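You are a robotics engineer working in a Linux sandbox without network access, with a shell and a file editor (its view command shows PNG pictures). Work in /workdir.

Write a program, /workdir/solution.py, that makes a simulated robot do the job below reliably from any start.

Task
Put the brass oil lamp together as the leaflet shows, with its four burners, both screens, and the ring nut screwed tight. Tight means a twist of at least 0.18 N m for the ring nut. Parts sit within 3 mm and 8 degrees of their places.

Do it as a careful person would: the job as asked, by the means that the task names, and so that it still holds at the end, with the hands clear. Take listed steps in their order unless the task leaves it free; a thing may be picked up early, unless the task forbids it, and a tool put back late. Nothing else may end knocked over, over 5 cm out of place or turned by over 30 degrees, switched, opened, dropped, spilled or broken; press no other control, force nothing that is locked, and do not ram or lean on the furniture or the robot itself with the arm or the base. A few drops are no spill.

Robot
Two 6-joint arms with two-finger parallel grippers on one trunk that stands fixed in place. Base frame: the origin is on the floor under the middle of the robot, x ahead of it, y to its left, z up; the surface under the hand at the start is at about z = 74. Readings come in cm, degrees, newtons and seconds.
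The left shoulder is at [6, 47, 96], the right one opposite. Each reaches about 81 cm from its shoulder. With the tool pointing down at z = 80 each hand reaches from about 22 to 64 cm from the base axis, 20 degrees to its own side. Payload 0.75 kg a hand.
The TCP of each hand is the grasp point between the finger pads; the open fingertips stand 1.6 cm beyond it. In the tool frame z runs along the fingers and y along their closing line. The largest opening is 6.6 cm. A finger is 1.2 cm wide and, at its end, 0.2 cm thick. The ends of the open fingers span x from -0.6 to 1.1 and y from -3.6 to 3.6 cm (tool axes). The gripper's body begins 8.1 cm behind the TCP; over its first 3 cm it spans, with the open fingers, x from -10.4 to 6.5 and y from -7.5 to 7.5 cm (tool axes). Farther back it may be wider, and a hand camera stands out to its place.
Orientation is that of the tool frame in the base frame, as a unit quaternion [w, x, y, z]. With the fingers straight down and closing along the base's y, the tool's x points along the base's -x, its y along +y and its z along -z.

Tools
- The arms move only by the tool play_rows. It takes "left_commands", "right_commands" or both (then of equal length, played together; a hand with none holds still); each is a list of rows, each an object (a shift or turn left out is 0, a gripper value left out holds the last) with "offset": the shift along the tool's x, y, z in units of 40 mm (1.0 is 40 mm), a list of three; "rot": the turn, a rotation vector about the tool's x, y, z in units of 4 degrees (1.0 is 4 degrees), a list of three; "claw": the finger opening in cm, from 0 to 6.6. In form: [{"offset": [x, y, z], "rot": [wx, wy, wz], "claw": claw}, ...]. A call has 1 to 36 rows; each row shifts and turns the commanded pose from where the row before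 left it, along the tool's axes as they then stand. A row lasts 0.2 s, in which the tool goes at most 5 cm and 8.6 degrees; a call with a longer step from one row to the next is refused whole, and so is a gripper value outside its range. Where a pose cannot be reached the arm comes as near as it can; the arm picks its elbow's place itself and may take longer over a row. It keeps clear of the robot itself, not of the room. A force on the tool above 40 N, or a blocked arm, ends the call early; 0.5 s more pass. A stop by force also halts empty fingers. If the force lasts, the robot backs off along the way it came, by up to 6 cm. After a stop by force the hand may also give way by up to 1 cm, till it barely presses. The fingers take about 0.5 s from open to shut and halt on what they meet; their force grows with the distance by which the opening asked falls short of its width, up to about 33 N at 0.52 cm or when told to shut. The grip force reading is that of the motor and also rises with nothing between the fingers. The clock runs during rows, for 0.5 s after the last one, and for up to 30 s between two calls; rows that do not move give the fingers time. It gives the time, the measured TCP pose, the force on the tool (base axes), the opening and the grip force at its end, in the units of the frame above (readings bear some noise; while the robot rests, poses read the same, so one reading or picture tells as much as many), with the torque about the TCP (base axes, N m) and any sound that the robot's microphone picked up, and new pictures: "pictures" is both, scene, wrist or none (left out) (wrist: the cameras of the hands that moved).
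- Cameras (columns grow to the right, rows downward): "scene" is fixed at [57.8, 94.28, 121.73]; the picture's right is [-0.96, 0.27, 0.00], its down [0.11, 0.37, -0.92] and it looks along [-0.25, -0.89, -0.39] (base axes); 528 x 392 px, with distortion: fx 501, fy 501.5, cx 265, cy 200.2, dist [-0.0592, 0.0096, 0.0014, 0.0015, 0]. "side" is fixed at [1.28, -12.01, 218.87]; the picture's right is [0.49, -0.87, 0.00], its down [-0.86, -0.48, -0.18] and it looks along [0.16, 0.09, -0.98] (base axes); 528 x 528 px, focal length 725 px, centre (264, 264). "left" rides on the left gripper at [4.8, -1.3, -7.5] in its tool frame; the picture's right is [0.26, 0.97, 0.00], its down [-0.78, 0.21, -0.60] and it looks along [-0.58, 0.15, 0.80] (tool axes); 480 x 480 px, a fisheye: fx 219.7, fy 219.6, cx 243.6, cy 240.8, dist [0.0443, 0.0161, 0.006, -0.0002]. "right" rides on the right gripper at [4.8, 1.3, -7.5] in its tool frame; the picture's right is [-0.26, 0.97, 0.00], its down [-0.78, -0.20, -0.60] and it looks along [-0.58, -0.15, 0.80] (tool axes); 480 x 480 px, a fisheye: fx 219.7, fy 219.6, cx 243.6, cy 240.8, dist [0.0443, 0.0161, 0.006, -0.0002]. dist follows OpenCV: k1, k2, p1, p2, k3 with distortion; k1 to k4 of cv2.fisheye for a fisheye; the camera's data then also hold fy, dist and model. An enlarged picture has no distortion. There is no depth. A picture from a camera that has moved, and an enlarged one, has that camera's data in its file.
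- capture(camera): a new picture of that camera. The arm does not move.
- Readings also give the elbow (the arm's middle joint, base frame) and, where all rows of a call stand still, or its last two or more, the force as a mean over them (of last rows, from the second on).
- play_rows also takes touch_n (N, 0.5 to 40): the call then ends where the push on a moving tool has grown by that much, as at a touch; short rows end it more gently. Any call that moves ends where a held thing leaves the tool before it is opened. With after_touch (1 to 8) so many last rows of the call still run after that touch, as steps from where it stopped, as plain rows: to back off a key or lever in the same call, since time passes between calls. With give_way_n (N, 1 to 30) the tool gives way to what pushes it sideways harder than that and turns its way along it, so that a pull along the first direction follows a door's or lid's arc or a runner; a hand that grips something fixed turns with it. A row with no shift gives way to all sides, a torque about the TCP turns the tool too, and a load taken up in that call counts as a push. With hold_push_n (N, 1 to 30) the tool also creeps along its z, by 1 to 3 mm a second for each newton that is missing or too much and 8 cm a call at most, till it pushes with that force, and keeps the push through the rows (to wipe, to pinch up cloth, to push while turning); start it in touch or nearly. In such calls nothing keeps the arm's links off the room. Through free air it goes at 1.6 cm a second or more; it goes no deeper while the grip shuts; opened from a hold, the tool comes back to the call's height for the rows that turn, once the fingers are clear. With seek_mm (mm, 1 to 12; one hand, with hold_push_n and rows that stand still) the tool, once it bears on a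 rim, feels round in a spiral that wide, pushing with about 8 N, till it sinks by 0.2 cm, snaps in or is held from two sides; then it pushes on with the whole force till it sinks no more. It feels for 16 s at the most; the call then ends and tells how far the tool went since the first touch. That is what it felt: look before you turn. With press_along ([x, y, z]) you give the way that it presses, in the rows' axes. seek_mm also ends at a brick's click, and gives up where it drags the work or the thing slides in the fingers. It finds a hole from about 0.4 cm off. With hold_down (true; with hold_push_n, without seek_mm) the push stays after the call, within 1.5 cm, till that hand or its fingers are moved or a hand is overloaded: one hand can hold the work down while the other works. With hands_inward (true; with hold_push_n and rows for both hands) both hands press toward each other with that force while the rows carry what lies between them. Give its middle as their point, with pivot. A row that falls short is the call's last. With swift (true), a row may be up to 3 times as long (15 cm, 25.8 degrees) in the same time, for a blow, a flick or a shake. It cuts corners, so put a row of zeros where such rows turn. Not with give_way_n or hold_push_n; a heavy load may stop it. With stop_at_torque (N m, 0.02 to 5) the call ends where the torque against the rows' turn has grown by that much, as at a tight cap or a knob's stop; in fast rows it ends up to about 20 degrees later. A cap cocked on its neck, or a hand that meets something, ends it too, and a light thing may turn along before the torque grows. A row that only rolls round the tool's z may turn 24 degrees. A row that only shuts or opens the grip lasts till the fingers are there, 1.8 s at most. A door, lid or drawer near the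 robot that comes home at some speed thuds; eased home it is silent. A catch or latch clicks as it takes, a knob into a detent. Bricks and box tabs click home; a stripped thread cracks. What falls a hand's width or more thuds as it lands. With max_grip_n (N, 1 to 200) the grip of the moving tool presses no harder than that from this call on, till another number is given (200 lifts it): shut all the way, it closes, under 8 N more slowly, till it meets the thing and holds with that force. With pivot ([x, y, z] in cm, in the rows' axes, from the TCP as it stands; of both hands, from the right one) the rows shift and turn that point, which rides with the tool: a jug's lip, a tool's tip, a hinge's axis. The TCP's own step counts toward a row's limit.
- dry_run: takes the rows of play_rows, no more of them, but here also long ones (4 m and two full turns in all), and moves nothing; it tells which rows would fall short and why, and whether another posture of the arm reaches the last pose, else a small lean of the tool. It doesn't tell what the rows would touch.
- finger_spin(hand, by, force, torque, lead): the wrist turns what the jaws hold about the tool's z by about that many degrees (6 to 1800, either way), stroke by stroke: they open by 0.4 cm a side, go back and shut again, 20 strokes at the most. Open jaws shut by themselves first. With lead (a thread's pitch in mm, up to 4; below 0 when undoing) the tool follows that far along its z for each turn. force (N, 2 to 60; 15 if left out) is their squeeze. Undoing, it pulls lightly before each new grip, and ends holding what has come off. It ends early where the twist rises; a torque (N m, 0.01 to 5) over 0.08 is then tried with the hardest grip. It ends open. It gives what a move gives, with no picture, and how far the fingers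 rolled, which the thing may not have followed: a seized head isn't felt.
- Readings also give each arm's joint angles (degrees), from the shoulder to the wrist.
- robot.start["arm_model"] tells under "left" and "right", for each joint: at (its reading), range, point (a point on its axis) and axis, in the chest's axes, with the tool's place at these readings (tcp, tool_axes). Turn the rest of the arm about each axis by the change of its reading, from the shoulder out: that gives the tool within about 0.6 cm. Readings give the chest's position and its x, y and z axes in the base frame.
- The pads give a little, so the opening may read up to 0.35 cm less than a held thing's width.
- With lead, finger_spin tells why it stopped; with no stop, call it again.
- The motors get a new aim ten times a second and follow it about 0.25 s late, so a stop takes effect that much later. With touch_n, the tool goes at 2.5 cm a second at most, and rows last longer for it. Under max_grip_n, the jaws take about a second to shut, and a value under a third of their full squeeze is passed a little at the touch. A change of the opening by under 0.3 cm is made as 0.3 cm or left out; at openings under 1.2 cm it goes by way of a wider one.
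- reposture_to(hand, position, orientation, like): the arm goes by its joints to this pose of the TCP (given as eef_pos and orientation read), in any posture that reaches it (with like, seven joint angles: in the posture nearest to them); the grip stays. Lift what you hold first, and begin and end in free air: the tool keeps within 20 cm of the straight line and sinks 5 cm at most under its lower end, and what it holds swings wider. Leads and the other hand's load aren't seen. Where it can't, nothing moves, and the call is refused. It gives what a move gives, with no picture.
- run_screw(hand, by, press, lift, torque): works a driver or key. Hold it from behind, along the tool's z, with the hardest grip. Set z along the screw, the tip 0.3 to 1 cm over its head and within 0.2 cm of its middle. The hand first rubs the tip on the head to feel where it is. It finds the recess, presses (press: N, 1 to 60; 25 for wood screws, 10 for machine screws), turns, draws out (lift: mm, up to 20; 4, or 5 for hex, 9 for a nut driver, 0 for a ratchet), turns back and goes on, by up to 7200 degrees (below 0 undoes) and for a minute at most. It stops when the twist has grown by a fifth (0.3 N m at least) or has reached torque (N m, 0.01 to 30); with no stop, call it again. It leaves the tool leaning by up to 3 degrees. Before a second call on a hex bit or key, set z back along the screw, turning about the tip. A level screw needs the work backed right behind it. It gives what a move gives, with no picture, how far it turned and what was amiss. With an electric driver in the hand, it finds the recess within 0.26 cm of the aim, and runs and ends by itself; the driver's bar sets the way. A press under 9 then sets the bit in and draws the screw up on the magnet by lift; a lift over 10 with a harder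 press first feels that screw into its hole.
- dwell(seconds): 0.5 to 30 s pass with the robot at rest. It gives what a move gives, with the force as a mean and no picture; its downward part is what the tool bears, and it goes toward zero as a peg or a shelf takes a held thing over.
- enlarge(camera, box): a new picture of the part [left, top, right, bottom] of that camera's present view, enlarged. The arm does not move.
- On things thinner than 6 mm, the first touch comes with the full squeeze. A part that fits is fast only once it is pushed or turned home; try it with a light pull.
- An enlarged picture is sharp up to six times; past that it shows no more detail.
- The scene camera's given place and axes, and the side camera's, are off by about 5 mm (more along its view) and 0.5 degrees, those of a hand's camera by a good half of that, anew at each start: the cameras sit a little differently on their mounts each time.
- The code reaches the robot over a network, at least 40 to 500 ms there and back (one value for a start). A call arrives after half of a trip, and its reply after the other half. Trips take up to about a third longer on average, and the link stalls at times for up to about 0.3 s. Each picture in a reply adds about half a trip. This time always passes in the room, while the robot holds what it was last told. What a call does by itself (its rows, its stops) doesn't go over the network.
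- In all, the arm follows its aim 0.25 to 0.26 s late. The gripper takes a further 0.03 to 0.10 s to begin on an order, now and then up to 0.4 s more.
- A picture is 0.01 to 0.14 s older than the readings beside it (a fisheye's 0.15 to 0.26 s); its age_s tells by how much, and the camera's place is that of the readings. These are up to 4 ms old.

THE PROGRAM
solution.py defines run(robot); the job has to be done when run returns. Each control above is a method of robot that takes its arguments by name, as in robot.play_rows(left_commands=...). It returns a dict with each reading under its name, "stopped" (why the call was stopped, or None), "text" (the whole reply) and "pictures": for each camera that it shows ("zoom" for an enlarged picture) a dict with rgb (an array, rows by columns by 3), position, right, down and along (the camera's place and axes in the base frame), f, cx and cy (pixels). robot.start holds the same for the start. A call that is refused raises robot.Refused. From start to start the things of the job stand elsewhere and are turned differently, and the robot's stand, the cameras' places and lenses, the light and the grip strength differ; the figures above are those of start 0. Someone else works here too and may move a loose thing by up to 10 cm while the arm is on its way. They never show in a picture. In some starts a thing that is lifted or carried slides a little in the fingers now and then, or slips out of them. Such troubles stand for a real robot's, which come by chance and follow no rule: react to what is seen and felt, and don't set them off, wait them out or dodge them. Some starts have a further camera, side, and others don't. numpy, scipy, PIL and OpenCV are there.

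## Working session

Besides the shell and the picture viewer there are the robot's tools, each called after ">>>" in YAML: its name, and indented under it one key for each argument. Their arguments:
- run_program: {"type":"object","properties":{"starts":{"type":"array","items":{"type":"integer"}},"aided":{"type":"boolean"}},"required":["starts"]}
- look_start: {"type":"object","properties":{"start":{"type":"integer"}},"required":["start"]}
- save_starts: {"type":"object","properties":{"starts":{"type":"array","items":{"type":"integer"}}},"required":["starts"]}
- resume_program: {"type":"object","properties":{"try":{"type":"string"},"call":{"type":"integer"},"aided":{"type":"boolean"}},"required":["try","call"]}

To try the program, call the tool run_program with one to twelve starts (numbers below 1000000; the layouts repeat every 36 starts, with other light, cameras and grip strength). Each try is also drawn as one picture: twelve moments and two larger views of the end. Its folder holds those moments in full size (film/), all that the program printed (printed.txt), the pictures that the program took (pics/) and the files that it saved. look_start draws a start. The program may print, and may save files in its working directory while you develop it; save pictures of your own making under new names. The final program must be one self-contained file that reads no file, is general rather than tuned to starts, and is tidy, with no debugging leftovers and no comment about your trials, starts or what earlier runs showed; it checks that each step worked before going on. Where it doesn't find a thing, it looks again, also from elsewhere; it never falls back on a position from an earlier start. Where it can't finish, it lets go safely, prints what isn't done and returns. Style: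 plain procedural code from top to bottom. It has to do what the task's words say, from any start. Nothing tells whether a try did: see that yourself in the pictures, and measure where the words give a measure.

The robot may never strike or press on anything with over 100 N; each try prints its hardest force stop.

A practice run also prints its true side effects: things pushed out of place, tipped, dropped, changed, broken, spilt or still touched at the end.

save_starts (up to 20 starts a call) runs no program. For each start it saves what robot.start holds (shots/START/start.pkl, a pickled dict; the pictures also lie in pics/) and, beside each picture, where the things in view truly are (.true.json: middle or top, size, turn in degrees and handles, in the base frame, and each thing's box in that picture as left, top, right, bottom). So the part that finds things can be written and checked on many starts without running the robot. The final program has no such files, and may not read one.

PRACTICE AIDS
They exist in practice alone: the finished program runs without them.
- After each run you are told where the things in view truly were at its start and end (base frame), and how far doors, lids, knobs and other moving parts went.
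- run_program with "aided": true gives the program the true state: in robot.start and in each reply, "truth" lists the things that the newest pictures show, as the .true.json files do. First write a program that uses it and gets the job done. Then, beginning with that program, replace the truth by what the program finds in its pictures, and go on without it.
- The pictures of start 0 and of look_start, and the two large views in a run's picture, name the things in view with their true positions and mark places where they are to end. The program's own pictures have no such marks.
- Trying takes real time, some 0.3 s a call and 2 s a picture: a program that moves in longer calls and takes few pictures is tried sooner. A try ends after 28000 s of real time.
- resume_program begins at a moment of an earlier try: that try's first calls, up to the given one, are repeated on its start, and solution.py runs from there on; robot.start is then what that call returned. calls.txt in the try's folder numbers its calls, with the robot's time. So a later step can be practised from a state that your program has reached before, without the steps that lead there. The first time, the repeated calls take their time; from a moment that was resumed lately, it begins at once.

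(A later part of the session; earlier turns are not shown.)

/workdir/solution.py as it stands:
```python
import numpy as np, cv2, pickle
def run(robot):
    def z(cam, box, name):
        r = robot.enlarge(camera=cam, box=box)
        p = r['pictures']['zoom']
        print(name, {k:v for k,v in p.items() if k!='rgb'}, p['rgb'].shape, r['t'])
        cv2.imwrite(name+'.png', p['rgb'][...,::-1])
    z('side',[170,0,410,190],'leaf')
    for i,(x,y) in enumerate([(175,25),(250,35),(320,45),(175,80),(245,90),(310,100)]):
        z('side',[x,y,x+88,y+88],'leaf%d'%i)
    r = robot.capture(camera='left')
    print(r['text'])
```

>>> run_program:
  starts: [4]

```text
start 4: the program crashed; ended at 0 s after 1 calls; force stops 0; side effects: none; picture: runs/003_start4/film.png
truly, at the start (base frame, cm): lamp foot middle [49.0, 1.0, 84.5], turned 142.0 degrees; baluster stem middle [30.4, 3.4, 76.2], turned 73.0 degrees; drip dish middle [34.6, 31.3, 75.2], turned 12.0 degrees; oil font middle [51.5, 19.6, 76.1], turned 78.0 degrees; wick burner middle [48.1, -42.0, 75.6], turned -51.0 degrees; wick burner middle [63.4, -19.5, 75.6], turned 121.0 degrees; wick burner middle [44.3, -29.4, 75.6], turned 124.0 degrees; wick burner middle [40.0, -26.1, 74.8], turned 13.0 degrees; copper lid middle [61.0, 35.7, 74.9], turned -74.0 degrees; screen bracket middle [35.8, 4.0, 74.7], turned 87.0 degrees; ball spacer middle [29.5, -33.8, 75.4], turned -157.0 degrees; green screen middle [38.8, -14.6, 78.2], turned -77.0 degrees; green screen middle [40.1, -20.4, 78.2], turned -77.0 degrees; ring nut middle [52.9, -19.5, 74.9], turned -143.0 degrees; burner holder middle [33.8, -18.5, 74.8], turned -77.0 degrees; leaflet middle [74.2, 6.0, 87.3], turned -84.0 degrees
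truly, at the end (base frame, cm): lamp foot middle [49.0, 1.0, 84.5], turned 142.0 degrees; baluster stem middle [30.4, 3.4, 76.2], turned 73.0 degrees; drip dish middle [34.6, 31.3, 75.2], turned 12.0 degrees; oil font middle [51.5, 19.6, 76.1], turned 78.0 degrees; wick burner middle [48.1, -42.0, 75.6], turned -51.0 degrees; wick burner middle [63.4, -19.5, 75.6], turned 121.0 degrees; wick burner middle [44.3, -29.4, 75.6], turned 124.0 degrees; wick burner middle [40.0, -26.1, 74.8], turned 13.0 degrees; copper lid middle [61.0, 35.7, 74.9], turned -74.0 degrees; screen bracket middle [35.8, 4.0, 74.7], turned 87.0 degrees; ball spacer middle [29.5, -33.8, 75.4], turned -157.0 degrees; green screen middle [38.8, -14.6, 78.2], turned -77.0 degrees; green screen middle [40.1, -20.4, 78.2], turned -77.0 degrees; ring nut middle [52.9, -19.5, 74.9], turned -143.0 degrees; burner holder middle [33.8, -18.5, 74.8], turned -77.0 degrees; leaflet middle [74.2, 6.0, 87.3], turned -84.0 degrees
Traceback (most recent call last):
  File "solution.py", line 8, in run
    z('side',[170,0,410,190],'leaf')
    ~^^^^^^^^^^^^^^^^^^^^^^^^^^^^^^^
  File "solution.py", line 6, in z
    print(name, {k:v for k,v in p.items() if k!='rgb'}, p['rgb'].shape, r['t'])
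                                                                        ~^^^^^
KeyError: 't'
```

```bash
cd /workdir; sed -i "s/, r\['t'\])/, list(r), r['text'])/" solution.py; ls -R runs | head -30
```

```text
runs:
003_start4

runs/003_start4:
calls.txt
film
film.png
pics
printed.txt
solution.py

runs/003_start4/film:
00_0s.png
01_0s.png
02_0s.png
03_0s.png
04_0s.png
05_0s.png
06_0s.png
07_0s.png
08_0s.png
09_0s.png
10_0s.png
11_0s.png

runs/003_start4/pics:
000_left.json
000_left.png
000_right.json
000_right.png
```

>>> run_program:
  starts: [4]

```text
start 4: the program ran to its end; ended at 1 s after 8 calls; force stops 0; side effects: none; picture: runs/004_start4/film.png
truly, at the start (base frame, cm): lamp foot middle [49.0, 1.0, 84.5], turned 142.0 degrees; baluster stem middle [30.4, 3.4, 76.2], turned 73.0 degrees; drip dish middle [34.6, 31.3, 75.2], turned 12.0 degrees; oil font middle [51.5, 19.6, 76.1], turned 78.0 degrees; wick burner middle [48.1, -42.0, 75.6], turned -51.0 degrees; wick burner middle [63.4, -19.5, 75.6], turned 121.0 degrees; wick burner middle [44.3, -29.4, 75.6], turned 124.0 degrees; wick burner middle [40.0, -26.1, 74.8], turned 13.0 degrees; copper lid middle [61.0, 35.7, 74.9], turned -74.0 degrees; screen bracket middle [35.8, 4.0, 74.7], turned 87.0 degrees; ball spacer middle [29.5, -33.8, 75.4], turned -157.0 degrees; green screen middle [38.8, -14.6, 78.2], turned -77.0 degrees; green screen middle [40.1, -20.4, 78.2], turned -77.0 degrees; ring nut middle [52.9, -19.5, 74.9], turned -143.0 degrees; burner holder middle [33.8, -18.5, 74.8], turned -77.0 degrees; leaflet middle [74.2, 6.0, 87.3], turned -84.0 degrees
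truly, at the end (base frame, cm): lamp foot middle [49.0, 1.0, 84.5], turned 142.0 degrees; baluster stem middle [30.4, 3.4, 76.2], turned 73.0 degrees; drip dish middle [34.6, 31.3, 75.2], turned 12.0 degrees; oil font middle [51.5, 19.6, 76.1], turned 78.0 degrees; wick burner middle [48.1, -42.0, 75.6], turned -51.0 degrees; wick burner middle [63.4, -19.5, 75.6], turned 121.0 degrees; wick burner middle [44.3, -29.4, 75.6], turned 124.0 degrees; wick burner middle [40.0, -26.1, 74.8], turned 13.0 degrees; copper lid middle [61.0, 35.7, 74.9], turned -74.0 degrees; screen bracket middle [35.8, 4.0, 74.7], turned 87.0 degrees; ball spacer middle [29.5, -33.8, 75.4], turned -157.0 degrees; green screen middle [38.8, -14.6, 78.2], turned -77.0 degrees; green screen middle [40.1, -20.4, 78.2], turned -77.0 degrees; ring nut middle [52.9, -19.5, 74.9], turned -143.0 degrees; burner holder middle [33.8, -18.5, 74.8], turned -77.0 degrees; leaflet middle [74.2, 6.0, 87.3], turned -84.0 degrees
 'f': 1155.5, 'cx': 206.8, 'cy': 580.8, 'age_s': 0.074} (528, 528, 3) ['stopped', 'text', '2.20 times; it has an f, cx and cy of its own', 'pictures'] 2.20 times; it has an f, cx and cy of its own
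leaf0 {'position': array([ 15.65,  -8.27, 181.9 ]), 'right': array([ 0.291 , -0.9567,  0.    ]), 'down': array([-0.9246, -0.2812, -0.2569]), 'along': array([ 0.2457,  0.0747, -0.9665]), 'f': 3151.4, 'cx': 534.0, 'cy': 1434.0, 'age_s': 0.05} (528, 528, 3) ['stopped', 'text', '6.00 times; it has an f, cx and cy of its own', 'pictures'] 6.00 times; it has an f, cx and cy of its own
leaf1 {'position': array([ 15.65,  -8.27, 181.9 ]), 'right': array([ 0.291 , -0.9567,  0.    ]), 'down': array([-0.9246, -0.2812, -0.2569]), 'along': array([ 0.2457,  0.0747, -0.9665]), 'f': 3151.4, 'cx': 84.0, 'cy': 1374.0, 'age_s': 0.103} (528, 528, 3) ['stopped', 'text', '6.00 times; it has an f, cx and cy of its own', 'pictures'] 6.00 times; it has an f, cx and cy of its own
leaf2 {'position': array([ 15.65,  -8.27, 181.9 ]), 'right': array([ 0.291 , -0.9567,  0.    ]), 'down': array([-0.9246, -0.2812, -0.2569]), 'along': array([ 0.2457,  0.0747, -0.9665]), 'f': 3151.4, 'cx': -336.0, 'cy': 1314.0, 'age_s': 0.079} (528, 528, 3) ['stopped', 'text', '6.00 times; it has an f, cx and cy of its own', 'pictures'] 6.00 times; it has an f, cx and cy of its own
leaf3 {'position': array([ 15.65,  -8.27, 181.9 ]), 'right': array([ 0.291 , -0.9567,  0.    ]), 'down': array([-0.9246, -0.2812, -0.2569]), 'along': array([ 0.2457,  0.0747, -0.9665]), 'f': 3151.4, 'cx': 534.0, 'cy': 1104.0, 'age_s': 0.055} (528, 528, 3) ['stopped', 'text', '6.00 times; it has an f, cx and cy of its own', 'pictures'] 6.00 times; it has an f, cx and cy of its own
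leaf4 {'position': array([ 15.65,  -8.27, 181.9 ]), 'right': array([ 0.291 , -0.9567,  0.    ]), 'down': array([-0.9246, -0.2812, -0.2569]), 'along': array([ 0.2457,  0.0747, -0.9665]), 'f': 3151.4, 'cx': 114.0, 'cy': 1044.0, 'age_s': 0.061} (528, 528, 3) ['stopped', 'text', '6.00 times; it has an f, cx and cy of its own', 'pictures'] 6.00 times; it has an f, cx and cy of its own
leaf5 {'position': array([ 15.65,  -8.27, 181.9 ]), 'right': array([ 0.291 , -0.9567,  0.    ]), 'down': array([-0.9246, -0.2812, -0.2569]), 'along': array([ 0.2457,  0.0747, -0.9665]), 'f': 3151.4, 'cx': -276.0, 'cy': 984.0, 'age_s': 0.057} (528, 528, 3) ['stopped', 'text', '6.00 times; it has an f, cx and cy of its own', 'pictures'] 6.00 times; it has an f, cx and cy of its own
taken
```

```bash
cd /workdir; ls runs/004_start4 runs/004_start4/pics; cat runs/004_start4/calls.txt; cd runs/004_start4; python3 -c "
import cv2,numpy as np
ims=[cv2.imread('leaf%d.png'%i) for i in range(6)]
cv2.imwrite('/workdir/dev/leaf.png',np.vstack([np.hstack(ims[:3]),np.hstack(ims[3:])]))"
```

```text
runs/004_start4:
calls.txt
film
film.png
leaf.png
leaf0.png
leaf1.png
leaf2.png
leaf3.png
leaf4.png
leaf5.png
pics
printed.txt
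solution.py

runs/004_start4/pics:
000_left.json
000_left.png
000_right.json
000_right.png
000_scene.json
000_scene.png
000_side.json
000_side.png
001_zoom.json
001_zoom.png
002_zoom.json
002_zoom.png
003_zoom.json
003_zoom.png
004_zoom.json
004_zoom.png
005_zoom.json
005_zoom.png
006_zoom.json
006_zoom.png
007_zoom.json
007_zoom.png
008_left.json
008_left.png
1 0.1 s enlarge
2 0.2 s enlarge
3 0.3 s enlarge
4 0.4 s enlarge
5 0.6 s enlarge
6 0.7 s enlarge
7 0.8 s enlarge
8 0.9 s capture
```

View /workdir/dev/leaf.png

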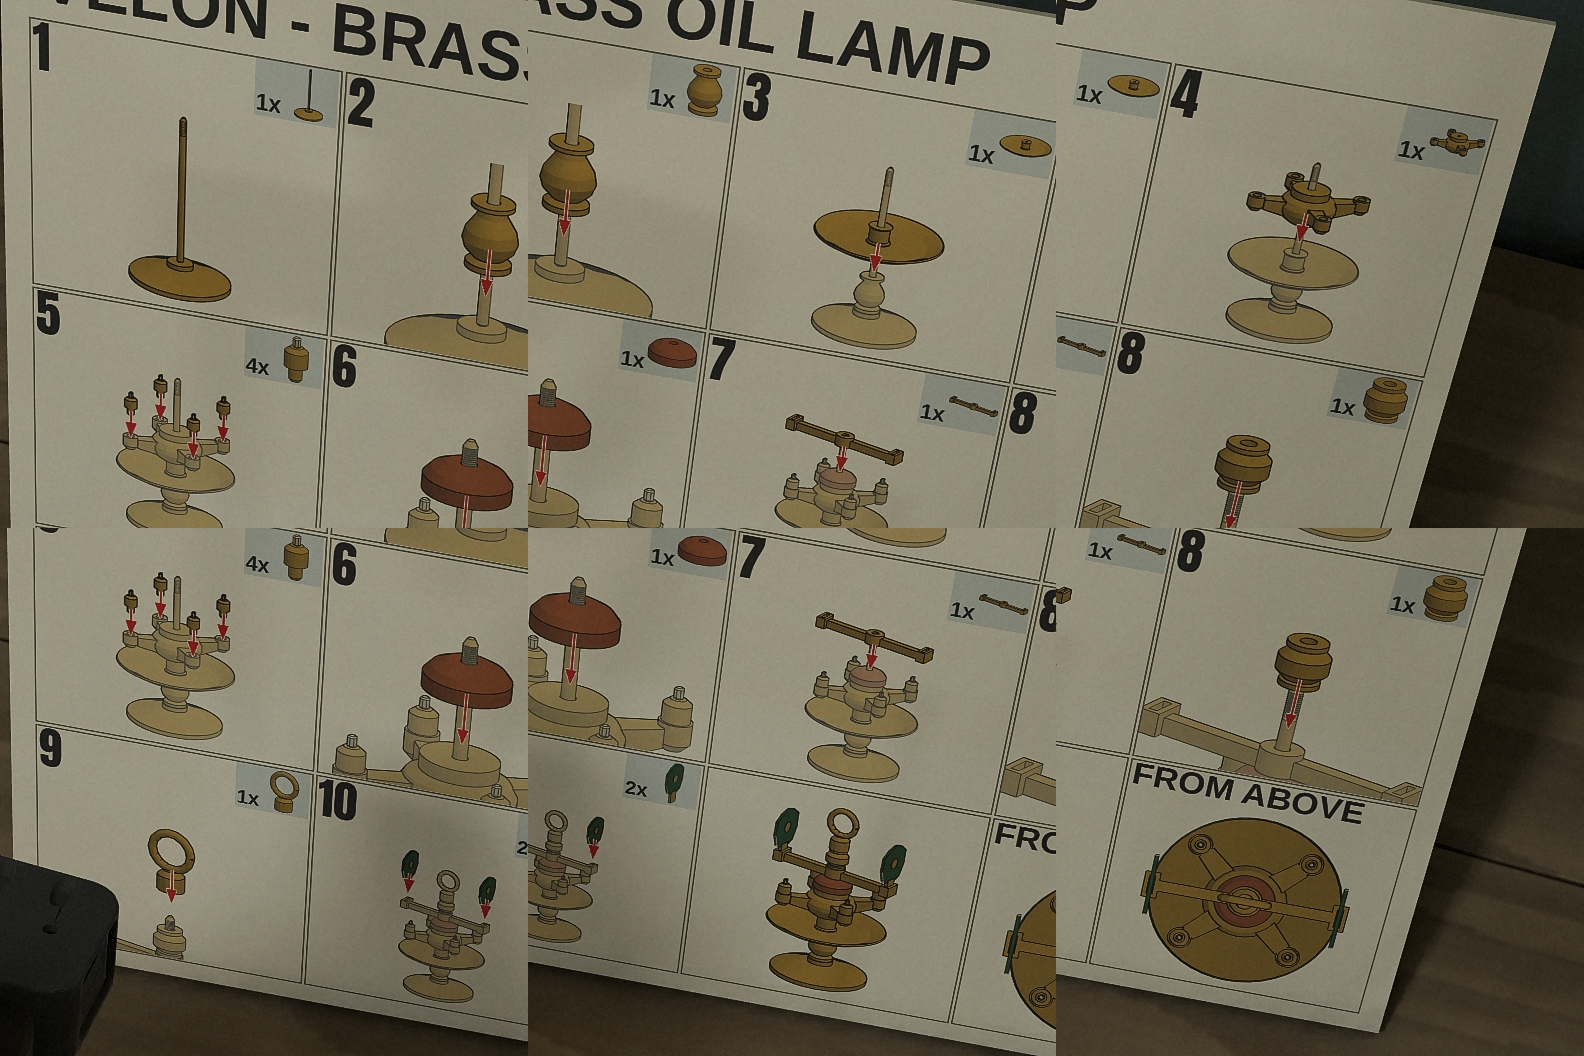

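```bash
cd /workdir; cat > dev/truth.py <<'E'
import json,glob,pickle
def truth(s):
    th={}
    for f in glob.glob(f'/workdir/shots/{s}/pics/*.true.json'):
        for t in json.load(open(f))['things']:
            th[(t['name'],tuple(t['centre']))]=t
    return [th[k] for k in sorted(th)]
def load(s): return pickle.load(open(f'/workdir/shots/{s}/start.pkl','rb'))
E
python3 - <<'E'
import sys; sys.path.insert(0,'dev')
from truth import *
import collections,numpy as np
by=collections.defaultdict(list)
for s in range(36):
    T=truth(s); d=load(s)
    print(s,len(T),list(d['pictures']),[(t['name'],t['tilt']) for t in T if t['tilt']!=0], [t['foot_top_z'][0] for t in T if t['name']=='lamp foot'], set(k for t in T for k in t)-{'name','centre','size','yaw','tilt','foot_top_z','box'})
    for t in T: by[t['name']].append(t)
for k,v in by.items():
    c=np.array([t['centre'] for t in v]); print(k,len(v),c.min(0),c.max(0),set(tuple(t['size']) for t in v))
import cv2
im=np.full((900,1300,3),255,np.uint8)
col=dict(zip(by,[(255,0,0),(0,160,0),(0,0,255),(0,120,255),(200,0,200),(0,200,200),(0,0,0),(128,128,128),(120,60,0),(60,0,120),(255,160,100),(100,100,255)]))
for i,(k,v) in enumerate(by.items()):
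    cv2.putText(im,k,(10,20+20*i),0,.6,col[k],2)
    for t in v: cv2.circle(im,(int(650-10*t['centre'][1]),int(900-10*t['centre'][0])),5,col[k],-1)
for y in (47,-47):
    cv2.circle(im,(650-10*y,840),10,(0,0,0),2)
    for r in (500,600,700): cv2.circle(im,(650-10*y,840),r,(180,180,180),1)
cv2.imwrite('dev/lay.png',im)
E
```

```text
0 16 ['scene', 'right', 'left', 'side'] [('ring nut', 101)] [74.0] set()
1 15 ['scene', 'right', 'left', 'side'] [('ring nut', 101)] [74.0] set()
2 16 ['scene', 'right', 'left', 'side'] [('ring nut', 101)] [74.0] set()
3 15 ['scene', 'right', 'left', 'side'] [('ring nut', 101)] [74.0] set()
4 16 ['scene', 'right', 'left', 'side'] [('ring nut', 101), ('wick burner', 90)] [74.0] set()
5 15 ['scene', 'right', 'left', 'side'] [('ring nut', 101), ('wick burner', 90)] [74.0] set()
6 15 ['scene', 'right', 'left', 'side'] [('ring nut', 101)] [74.0] set()
7 15 ['scene', 'right', 'left', 'side'] [('ring nut', 101)] [74.0] set()
8 15 ['scene', 'right', 'left', 'side'] [('ring nut', 101)] [74.0] set()
9 16 ['scene', 'right', 'left', 'side'] [('ring nut', 101)] [74.0] set()
10 16 ['scene', 'right', 'left', 'side'] [('ring nut', 101)] [74.0] set()
11 15 ['scene', 'right', 'left', 'side'] [('ring nut', 101)] [74.0] set()
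12 15 ['scene', 'right', 'left', 'side'] [('ring nut', 101)] [74.0] set()
13 15 ['scene', 'right', 'left', 'side'] [('ring nut', 101)] [74.0] set()
14 15 ['scene', 'right', 'left', 'side'] [('ring nut', 101)] [74.0] set()
15 16 ['scene', 'right', 'left', 'side'] [('ring nut', 101)] [74.0] set()
16 16 ['scene', 'right', 'left', 'side'] [('ring nut', 101)] [74.0] set()
17 16 ['scene', 'right', 'left', 'side'] [('ring nut', 101)] [74.0] set()
18 16 ['scene', 'right', 'left', 'side'] [('ring nut', 101)] [74.0] set()
19 15 ['scene', 'right', 'left', 'side'] [('ring nut', 101)] [74.0] set()
20 15 ['scene', 'right', 'left', 'side'] [('ring nut', 101)] [74.0] set()
21 15 ['scene', 'right', 'left', 'side'] [('ring nut', 101)] [74.0] set()
22 15 ['scene', 'right', 'left', 'side'] [('ring nut', 101)] [74.0] set()
23 16 ['scene', 'right', 'left', 'side'] [('green screen', 4), ('ring nut', 101)] [74.0] set()
24 15 ['scene', 'right', 'left', 'side'] [('ring nut', 101)] [74.0] set()
25 15 ['scene', 'right', 'left', 'side'] [('ring nut', 101)] [74.0] set()
26 15 ['scene', 'right', 'left', 'side'] [('ring nut', 101)] [74.0] set()
27 15 ['scene', 'right', 'left', 'side'] [('ring nut', 101)] [74.0] set()
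28 15 ['scene', 'right', 'left', 'side'] [('ring nut', 101)] [74.0] set()
29 16 ['scene', 'right', 'left', 'side'] [('ring nut', 101)] [74.0] set()
30 15 ['scene', 'right', 'left', 'side'] [('ring nut', 101)] [74.0] set()
31 15 ['scene', 'right', 'left', 'side'] [('ring nut', 101)] [74.0] set()
32 15 ['scene', 'right', 'left', 'side'] [('ring nut', 101)] [74.0] set()
33 15 ['scene', 'right', 'left', 'side'] [('ring nut', 101)] [74.0] set()
34 15 ['scene', 'right', 'left', 'side'] [('ring nut', 101), ('wick burner', 90)] [74.0] set()
35 15 ['scene', 'right', 'left', 'side'] [('ring nut', 101)] [74.0] set()
ball spacer 36 [ 26.8 -43.9  75.4] [63.1  8.3 75.4] {(2.8, 2.8, 2.7)}
baluster stem 36 [ 20.4 -11.6  76.2] [58.2 30.8 76.2] {(3.6, 3.6, 4.5)}
burner holder 36 [ 31.4 -26.4  74.8] [50.4 -7.6 74.8] {(11.5, 18.5, 1.7)}
copper lid 36 [48.6 22.9 74.9] [66.  49.4 74.9] {(4.8, 4.8, 1.8)}
drip dish 36 [30.  24.4 75.2] [41.9 53.4 75.2] {(15.2, 15.2, 2.4)}
green screen 72 [ 37.1 -29.8  78.2] [56.3 -5.  78.2] {(0.4, 5.6, 7.3)}
lamp foot 36 [27.1 -9.3 84.5] [56.7 10.7 84.5] {(12.4, 12.1, 21.1)}
leaflet 11 [ 68.5 -16.9  87.3] [78.1 17.9 87.3] {(42.0, 19.3, 26.5)}
oil font 36 [35.7  9.2 76.1] [69.8 34.6 76.1] {(10.7, 10.7, 4.2)}
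ring nut 36 [ 27.7 -50.3  74.9] [65.8  7.3 74.9] {(4.4, 2.4, 6.1)}
screen bracket 36 [ 26.5 -40.4  74.7] [66.2 12.2 74.7] {(16.2, 2.4, 1.5)}
wick burner 144 [ 24.6 -45.6  74.8] [67.1 26.5 75.6] {(1.6, 1.6, 3.2)}
```

View /workdir/dev/lay.png

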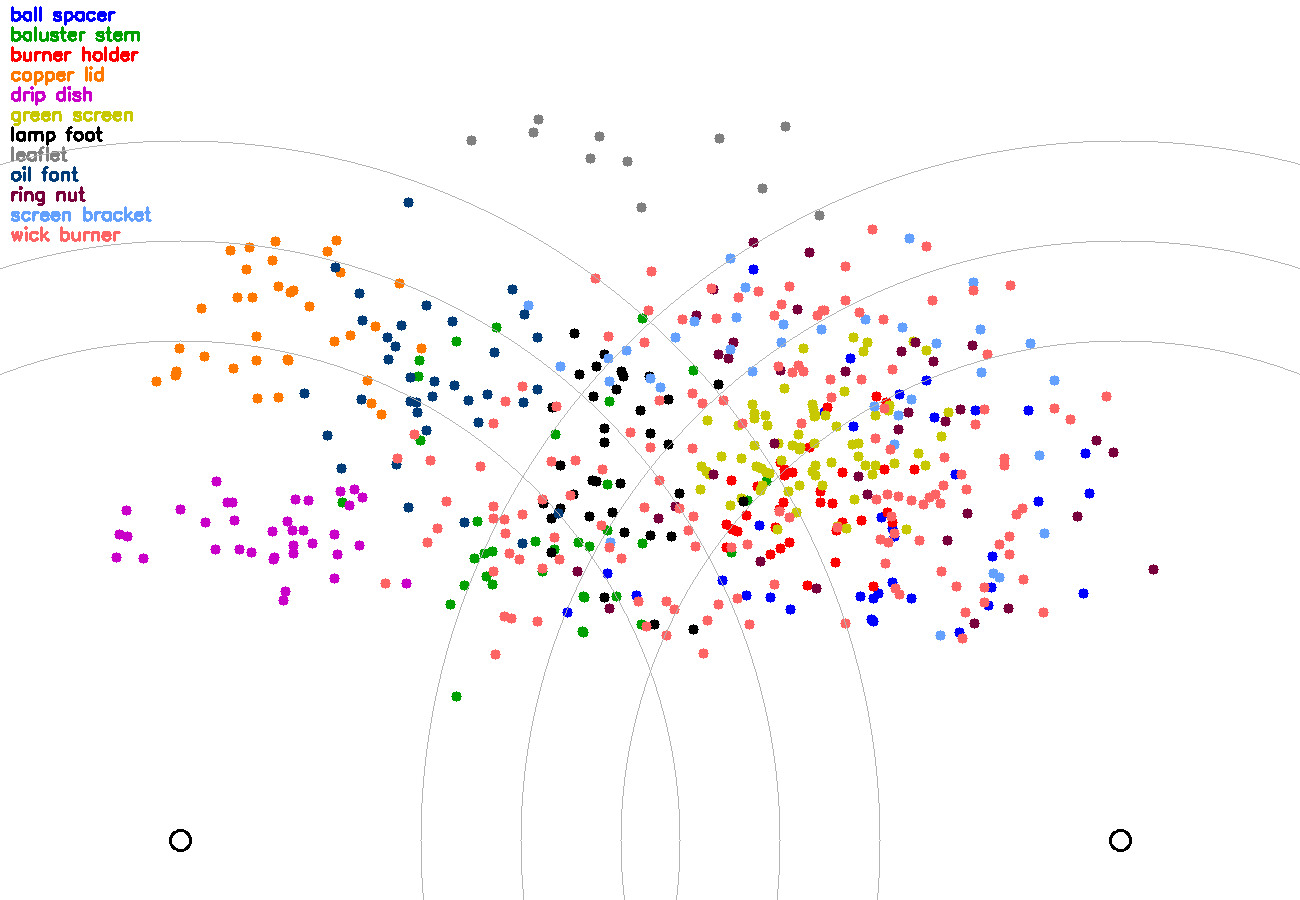

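```bash
cd /workdir; cat > solution.py <<'E'
import numpy as np, cv2, pickle, time
def proj(p, X):
    d=np.array(X)-p['position']; x,y,z=d@p['right'],d@p['down'],d@p['along']
    a,b=x/z,y/z
    if p.get('model')=='radial':
        k=p['dist']; r2=a*a+b*b; s=1+k[0]*r2+k[1]*r2*r2; a,b=a*s,b*s
    return np.array([p['cx']+p['f']*a,p['cy']+p['f']*b]), z
def run(robot):
    S=robot.start
    def z(cam, box, name):
        t=time.time()
        r = robot.enlarge(camera=cam, box=box)
        p = r['pictures']['zoom']
        print(name, box, {k:v for k,v in p.items() if k!='rgb'}, p['rgb'].shape, r['text'], time.time()-t)
        cv2.imwrite(name+'.png', p['rgb'][...,::-1])
    print(S['truth'])
    seen=set()
    for t in S['truth']:
        n=t['name'].replace(' ','_')
        if n in seen or n=='leaflet': continue
        seen.add(n)
        for cam in ('scene','side'):
            u,d=proj(S['pictures'][cam],t['centre'])
            h=max(44,max(t['size'])*0.6*S['pictures'][cam]['f']/d)
            z(cam,[int(u[0]-h),int(u[1]-h),int(u[0]+h),int(u[1]+h)],n+'_'+cam)
    for i in range(6):
        t=time.time()
        r=robot.play_rows(left_commands=[{'offset':[0,0,0]}])
        print(r['left_eef_pos'],r['left_orientation'],r['left_wrist_force'],r['t'],time.time()-t)
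    for i in range(12):
        t=time.time()
        r=robot.play_rows(left_commands=[{'offset':[0.025,0,0]}])
        print(r['left_eef_pos'],r['left_orientation'],r['left_wrist_force'],r['t'],time.time()-t)
    for i in range(12):
        r=robot.play_rows(left_commands=[{'offset':[-0.025,0,0]}])
        print(r['left_eef_pos'],r['left_orientation'],r['left_wrist_force'],r['t'])
    for i in range(12):
        r=robot.play_rows(left_commands=[{'offset':[0,0,-0.025]}])
        print(r['left_eef_pos'],r['left_orientation'],r['left_wrist_force'],r['t'])
    print(r['text'])
    t=time.time()
    r=robot.play_rows(left_commands=[{'offset':[0,0,-0.05]}]*36)
    print(r['text'],time.time()-t)
    print(robot.dry_run(left_commands=[{'offset':[-10,0,0]}]))
E
```

```text
(no output)
```

>>> run_program:
  starts: [1]
  aided: true

```text
start 1: the program ran to its end; ended at 49 s after 66 calls; force stops 0; side effects: none; picture: runs/005_start1/film.png
truly, at the start (base frame, cm): lamp foot middle [52.6, 7.1, 84.5], turned -7.0 degrees; baluster stem middle [35.8, 7.2, 76.2], turned -141.0 degrees; drip dish middle [34.1, 37.7, 75.2], turned 84.0 degrees; oil font middle [52.3, 24.0, 76.1], turned 41.0 degrees; wick burner middle [31.7, 26.5, 75.6], turned -160.0 degrees; wick burner middle [36.1, -23.0, 75.6], turned -147.0 degrees; wick burner middle [46.2, -22.5, 75.6], turned -129.0 degrees; wick burner middle [42.0, -0.9, 75.6], turned 38.0 degrees; copper lid middle [55.2, 47.1, 74.9], turned -86.0 degrees; screen bracket middle [57.6, -13.3, 74.7], turned -116.0 degrees; ball spacer middle [48.8, -17.4, 75.4], turned 151.0 degrees; green screen middle [39.5, -8.0, 78.2], turned -76.0 degrees; green screen middle [40.9, -13.8, 78.2], turned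 -76.0 degrees; ring nut middle [38.7, -31.7, 74.9], turned 142.0 degrees; burner holder middle [34.6, -12.0, 74.8], turned -76.0 degrees
truly, at the end (base frame, cm): lamp foot middle [52.6, 7.1, 84.5], turned -7.0 degrees; baluster stem middle [35.8, 7.2, 76.2], turned -141.0 degrees; drip dish middle [34.1, 37.7, 75.2], turned 84.0 degrees; oil font middle [52.3, 24.0, 76.1], turned 41.0 degrees; wick burner middle [31.7, 26.5, 75.6], turned -160.0 degrees; wick burner middle [36.1, -23.0, 75.6], turned -147.0 degrees; wick burner middle [46.2, -22.5, 75.6], turned -129.0 degrees; wick burner middle [42.0, -0.9, 75.6], turned 38.0 degrees; copper lid middle [55.2, 47.1, 74.9], turned -86.0 degrees; screen bracket middle [57.6, -13.3, 74.7], turned -116.0 degrees; ball spacer middle [48.8, -17.4, 75.4], turned 151.0 degrees; green screen middle [39.5, -8.0, 78.2], turned -76.0 degrees; green screen middle [40.9, -13.8, 78.2], turned -76.0 degrees; ring nut middle [38.7, -31.7, 74.9], turned 142.0 degrees; burner holder middle [34.6, -12.0, 74.8], turned -76.0 degrees
95.99]
chest axes: [[1.0, 0.0, 0.0], [0.0, 1.0, 0.0], [0.0, 0.0, 1.0]] 2.4168734550476074
{'stopped': None, 'text': 'left hand would fall short: row 1 (row 1: joint 5 at its end (1 is at the shoulder); short by 36.4 cm and 0.0 degrees; no clear posture reaches the last pose from here)', 'left hand would fall short': 'row 1 (row 1: joint 5 at its end (1 is at the shoulder); short by 36.4 cm and 0.0 degrees; no clear posture reaches the last pose from here)', 'truth': [{'name': 'lamp foot', 'centre': [52.6, 7.1, 84.5], 'size': [12.4, 12.1, 21.1], 'yaw': -7.0, 'tilt': 0, 'foot_top_z': [74.0, 95.1]}, {'name': 'baluster stem', 'centre': [35.8, 7.2, 76.2], 'size': [3.6, 3.6, 4.5], 'yaw': -141.0, 'tilt': 0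, 'foot_top_z': [74.0, 78.5]}, {'name': 'drip dish', 'centre': [34.1, 37.7, 75.2], 'size': [15.2, 15.2, 2.4], 'yaw': 84.0, 'tilt': 0, 'foot_top_z': [74.0, 76.4]}, {'name': 'oil font', 'centre': [52.3, 24.0, 76.1], 'size': [10.7, 10.7, 4.2], 'yaw': 41.0, 'tilt': 0, 'foot_top_z': [74.0, 78.2]}, {'name': 'wick burner', 'centre': [31.7, 26.5, 75.6], 'size': [1.6, 1.6, 3.2], 'yaw': -160.0, 'tilt': 0, 'foot_top_z': [74.0, 77.2]}, {'name': 'wick burner', 'centre': [36.1, -23.0, 75.6], 'size': [1.6, 1.6, 3.2], 'yaw': -147.0, 'tilt': 0, 'foot_top_z': [74.0, 77.2]}, {'name': 'wick burner', 'centre': [46.2, -22.5, 75.6], 'size': [1.6, 1.6, 3.2], 'yaw': -129.0, 'tilt': 0, 'foot_top_z': [74.0, 77.2]}, {'name': 'wick burner', 'centre': [42.0, -0.9, 75.6], 'size': [1.6, 1.6, 3.2], 'yaw': 38.0, 'tilt': 0, 'foot_top_z': [74.0, 77.2]}, {'name': 'copper lid', 'centre': [55.2, 47.1, 74.9], 'size': [4.8, 4.8, 1.8], 'yaw': -86.0, 'tilt': 0, 'foot_top_z': [74.0, 75.8]}, {'name': 'screen bracket', 'centre': [57.6, -13.3, 74.7], 'size': [16.2, 2.4, 1.5], 'yaw': -116.0, 'tilt': 0, 'foot_top_z': [74.0, 75.5]}, {'name': 'ball spacer', 'centre': [48.8, -17.4, 75.4], 'size': [2.8, 2.8, 2.7], 'yaw': 151.0, 'tilt': 0, 'foot_top_z': [74.0, 76.7]}, {'name': 'green screen', 'centre': [39.5, -8.0, 78.2], 'size': [0.4, 5.6, 7.3], 'yaw': -76.0, 'tilt': 0, 'foot_top_z': [74.6, 81.9]}, {'name': 'green screen', 'centre': [40.9, -13.8, 78.2], 'size': [0.4, 5.6, 7.3], 'yaw': -76.0, 'tilt': 0, 'foot_top_z': [74.6, 81.9]}, {'name': 'ring nut', 'centre': [38.7, -31.7, 74.9], 'size': [4.4, 2.4, 6.1], 'yaw': 142.0, 'tilt': 101, 'foot_top_z': [73.0, 76.8]}, {'name': 'burner holder', 'centre': [34.6, -12.0, 74.8], 'size': [11.5, 18.5, 1.7], 'yaw': -76.0, 'tilt': 0, 'foot_top_z': [74.0, 75.7]}], 'pictures': {}}
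```

```bash
cd /workdir/runs/005_start1; cut -c1-330 printed.txt | sed -n '2,4p;24,200p'; cat > /workdir/dev/grid.py <<'E'
import sys,cv2,numpy as np
# grid.py out ncols scale files...
out=sys.argv[1]; n=int(sys.argv[2]); sc=float(sys.argv[3])
ims=[]
for f in sys.argv[4:]:
    im=cv2.imread(f); im=cv2.resize(im,None,fx=sc,fy=sc,interpolation=cv2.INTER_AREA if sc<1 else cv2.INTER_CUBIC)
    cv2.putText(im,f.split('/')[-1][:-4],(4,14),0,0.45,(0,255,255),1); ims.append(im)
H=max(i.shape[0] for i in ims); W=max(i.shape[1] for i in ims)
ims=[cv2.copyMakeBorder(i,0,H-i.shape[0],0,W-i.shape[1],0) for i in ims]
while len(ims)%n: ims.append(ims[0]*0)
cv2.imwrite(out,np.vstack([np.hstack(ims[i:i+n]) for i in range(0,len(ims),n)]))
E
python3 /workdir/dev/grid.py /workdir/dev/g.png 4 0.85 *_scene.png;  python3 /workdir/dev/grid.py /workdir/dev/g2.png 4 0.75 *_side.png
```

```text
lamp_foot_scene [185, 115, 295, 224] {'position': array([ 20.08,  89.53, 123.49]), 'right': array([-0.9519, -0.3064,  0.    ]), 'down': array([-0.1435,  0.4458, -0.8835]), 'along': array([ 0.2707, -0.841 , -0.4684]), 'f': 1500.0, 'cx': 354.5, 'cy': 307.3, 'age_s': 0.084} (393, 528, 3) 3.59 times; it has an f, cx and cy of its ow
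lamp_foot_side [140, 196, 285, 341] {'position': array([ 51.73,  22.8 , 182.18]), 'right': array([-0.8575,  0.5145,  0.    ]), 'down': array([ 0.5095,  0.849 , -0.1402]), 'along': array([-0.0722, -0.1203, -0.9901]), 'f': 2055.2, 'cx': 451.5, 'cy': 247.6, 'age_s': 0.081} (528, 528, 3) 3.64 times; it has an f, cx and cy of its own
baluster_stem_scene [265, 168, 353, 256] {'position': array([ 20.08,  89.53, 123.49]), 'right': array([-0.9519, -0.3064,  0.    ]), 'down': array([-0.1435,  0.4458, -0.8835]), 'along': array([ 0.2707, -0.841 , -0.4684]), 'f': 1862.6, 'cx': 67.4, 'cy': 143.7, 'age_s': 0.071} (393, 528, 3) 4.46 times; it has an f, cx and cy of its
[34.08, 9.77, 102.97] [-0.004, 0.0, 1.0, 0.005] [2.7, -3.3, 1.9] 6.3 0.3490564823150635
[34.07, 9.77, 102.96] [-0.004, 0.0, 1.0, 0.005] [1.9, -4.2, 2.6] 7.3 0.353102445602417
[34.07, 9.77, 102.96] [-0.004, 0.0, 1.0, 0.005] [1.8, -3.3, 2.6] 8.1 0.32524538040161133
[34.07, 9.78, 102.95] [-0.004, 0.0, 1.0, 0.005] [2.4, -2.6, 1.6] 8.9 0.3138606548309326
[34.07, 9.78, 102.95] [-0.004, 0.0, 1.0, 0.005] [2.9, -2.2, 1.2] 9.8 0.3344306945800781
[34.07, 9.78, 102.95] [-0.004, 0.0, 1.0, 0.005] [1.6, -2.7, 1.8] 10.6 0.32479286193847656
[34.07, 9.78, 102.94] [-0.004, 0.0, 1.0, 0.005] [3.8, -5.3, 1.8] 11.4 0.43221497535705566
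[34.05, 9.77, 102.93] [-0.004, 0.001, 1.0, 0.005] [4.9, -6.9, 3.8] 12.3 0.3129565715789795
[33.99, 9.82, 102.8] [-0.005, 0.001, 1.0, 0.007] [7.0, -7.2, 3.3] 13.3 0.3529846668243408
[33.86, 9.74, 102.75] [-0.005, 0.001, 1.0, 0.007] [7.6, -9.4, 5.0] 14.2 0.3293025493621826
[33.81, 9.75, 102.7] [-0.006, 0.001, 1.0, 0.008] [7.0, -9.4, 5.2] 15.0 0.32645368576049805
[33.71, 9.74, 102.64] [-0.007, 0.001, 1.0, 0.009] [8.0, -10.5, 5.8] 15.8 0.3428308963775635
[33.69, 9.74, 102.63] [-0.007, 0.001, 1.0, 0.009] [7.7, -9.6, 4.3] 16.7 0.46851634979248047
[33.58, 9.72, 102.56] [-0.007, 0.001, 1.0, 0.01] [9.0, -11.6, 4.9] 17.5 0.35324764251708984
[33.44, 9.69, 102.5] [-0.008, 0.001, 1.0, 0.01] [9.3, -11.1, 5.4] 18.3 0.3520941734313965
[33.32, 9.72, 102.25] [-0.01, 0.001, 1.0, 0.012] [10.6, -12.8, 5.2] 19.2 0.3164999485015869
[33.29, 9.7, 102.24] [-0.01, 0.001, 1.0, 0.012] [9.7, -11.7, 4.0] 20.0 0.35340452194213867
[33.11, 9.67, 102.04] [-0.01, 0.001, 1.0, 0.014] [11.2, -13.4, 5.3] 20.8 0.33199238777160645
[33.09, 9.67, 102.03] [-0.01, 0.001, 1.0, 0.014] [8.8, -11.8, 3.0] 21.7
[33.09, 9.67, 102.05] [-0.01, 0.001, 1.0, 0.014] [3.8, -5.5, -0.6] 22.5
[33.09, 9.67, 102.08] [-0.01, 0.001, 1.0, 0.013] [-1.8, 0.9, -6.1] 23.3
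[33.11, 9.66, 102.11] [-0.01, 0.0, 1.0, 0.013] [-1.8, 1.8, -5.3] 24.2
[33.26, 9.73, 102.19] [-0.009, 0.0, 1.0, 0.012] [-3.3, 4.4, -6.0] 25.0
[33.38, 9.73, 102.33] [-0.008, 0.001, 1.0, 0.01] [-3.9, 5.0, -5.7] 25.8
[33.43, 9.77, 102.36] [-0.008, 0.001, 1.0, 0.01] [-4.0, 4.2, -7.3] 26.7
[33.57, 9.78, 102.51] [-0.007, 0.001, 1.0, 0.009] [-5.7, 7.1, -6.9] 27.5
[33.61, 9.79, 102.55] [-0.006, 0.001, 1.0, 0.009] [-5.6, 6.8, -6.0] 28.4
[33.75, 9.81, 102.7] [-0.005, 0.001, 1.0, 0.007] [-8.8, 8.2, -6.4] 29.2
[33.79, 9.79, 102.84] [-0.004, 0.001, 1.0, 0.006] [-7.1, 8.7, -6.3] 30.0
[33.88, 9.76, 103.01] [-0.003, 0.001, 1.0, 0.004] [-8.9, 11.0, -7.7] 30.9
[33.94, 9.78, 103.09] [-0.003, 0.001, 1.0, 0.004] [-8.4, 11.4, -5.8] 31.7
[33.92, 9.82, 103.11] [-0.003, 0.0, 1.0, 0.005] [-5.9, 8.2, -5.9] 32.5
[33.94, 9.82, 103.31] [-0.003, 0.0, 1.0, 0.005] [-8.4, 10.6, -7.2] 33.4
[33.94, 9.84, 103.4] [-0.003, 0.0, 1.0, 0.004] [-7.7, 9.0, -5.7] 34.2
[33.95, 9.83, 103.42] [-0.003, 0.0, 1.0, 0.004] [-6.7, 9.7, -5.9] 35.0
[33.93, 9.84, 103.6] [-0.003, 0.0, 1.0, 0.004] [-8.2, 10.1, -6.9] 36.0
[33.95, 9.83, 103.77] [-0.003, 0.0, 1.0, 0.004] [-7.7, 10.1, -7.3] 36.8
[33.96, 9.82, 103.79] [-0.003, 0.0, 1.0, 0.004] [-5.1, 5.2, -3.5] 37.6
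[33.96, 9.84, 103.93] [-0.003, 0.0, 1.0, 0.004] [-8.8, 10.5, -6.2] 38.5
[33.96, 9.83, 104.02] [-0.003, 0.0, 1.0, 0.004] [-9.1, 10.4, -7.9] 39.3
[33.97, 9.86, 104.08] [-0.003, 0.0, 1.0, 0.004] [-8.7, 11.4, -7.6] 40.1
[33.96, 9.83, 104.23] [-0.003, 0.0, 1.0, 0.004] [-8.1, 10.9, -7.7] 41.0
t: 41.0
left_eef_pos: [33.96, 9.83, 104.23]
left_orientation: [-0.003, 0.0, 1.0, 0.004]
left_wrist_force: [-8.1, 10.9, -7.7]
left_torque: [-0.27, -0.19, 0.04]
left_gripper_width: 6.61
left_gripper_force: 0.0
left_joint angles: [53.0, 22.2, 0.0, 62.7, 0.0, 95.7, 53.0]
left_elbow: [16.11, 33.61, 121.5]
right_eef_pos: [26.71, -11.19, 106.39]
right_orientation: [-0.004, 0.0, 1.0, -0.004]
right_wrist_force: [-0.3, 0.4, 0.7]
right_torque: [-0.01, 0.01, 0.01]
right_gripper_width: 6.61
right_gripper_force: 0.0
right_joint angles: [59.8, 11.2, 0.0, 74.9, 0.2, 94.6, 59.8]
right_elbow: [11.9, -36.9, 124.3]
left joints allow a turn about the tool's z of: [220.0, -120.0]
chest position: [-0.0, 0.01, 95.99]
chest axes: [[1.0, 0.0, 0.0], [0.0, 1.0, 0.0], [0.0, 0.0, 1.0]]
t: 48.8
left_eef_pos: [33.99, 9.89, 111.8]
left_orientation: [-0.001, 0.0, 1.0, 0.001]
left_wrist_force: [-12.1, 16.3, -13.6]
left_torque: [-0.26, -0.2, -0.02]
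left_gripper_width: 6.61
left_gripper_force: 0.0
left_joint angles: [53.0, 27.2, 0.0, 39.7, 0.1, 113.4, 53.0]
left_elbow: [17.41, 31.79, 119.99]
right_eef_pos: [26.71, -11.19, 106.39]
right_orientation: [-0.004, 0.0, 1.0, -0.003]
right_wrist_force: [-0.9, -0.5, -0.8]
right_torque: [0.0, 0.03, 0.0]
right_gripper_width: 6.61
right_gripper_force: 0.0
right_joint angles: [59.8, 11.2, 0.0, 74.9, 0.2, 94.6, 59.8]
right_elbow: [11.9, -36.9, 124.3]
left joints allow a turn about the tool's z of: [220.0, -120.0]
chest position: [-0.0, 0.01, 95.99]
chest axes: [[1.0, 0.0, 0.0], [0.0, 1.0, 0.0], [0.0, 0.0, 1.0]] 2.4168734550476074
{'stopped': None, 'text': 'left hand would fall short: row 1 (row 1: joint 5 at its end (1 is at the shoulder); short by 36.4 cm and 0.0 degrees; no clear posture reaches the last pose from here)', 'left hand would fall short': 'row 1 (row 1: joint 5 at its end (1 is at the shoulder); short by 36.4 cm and 0.0 degrees; no clear p
```

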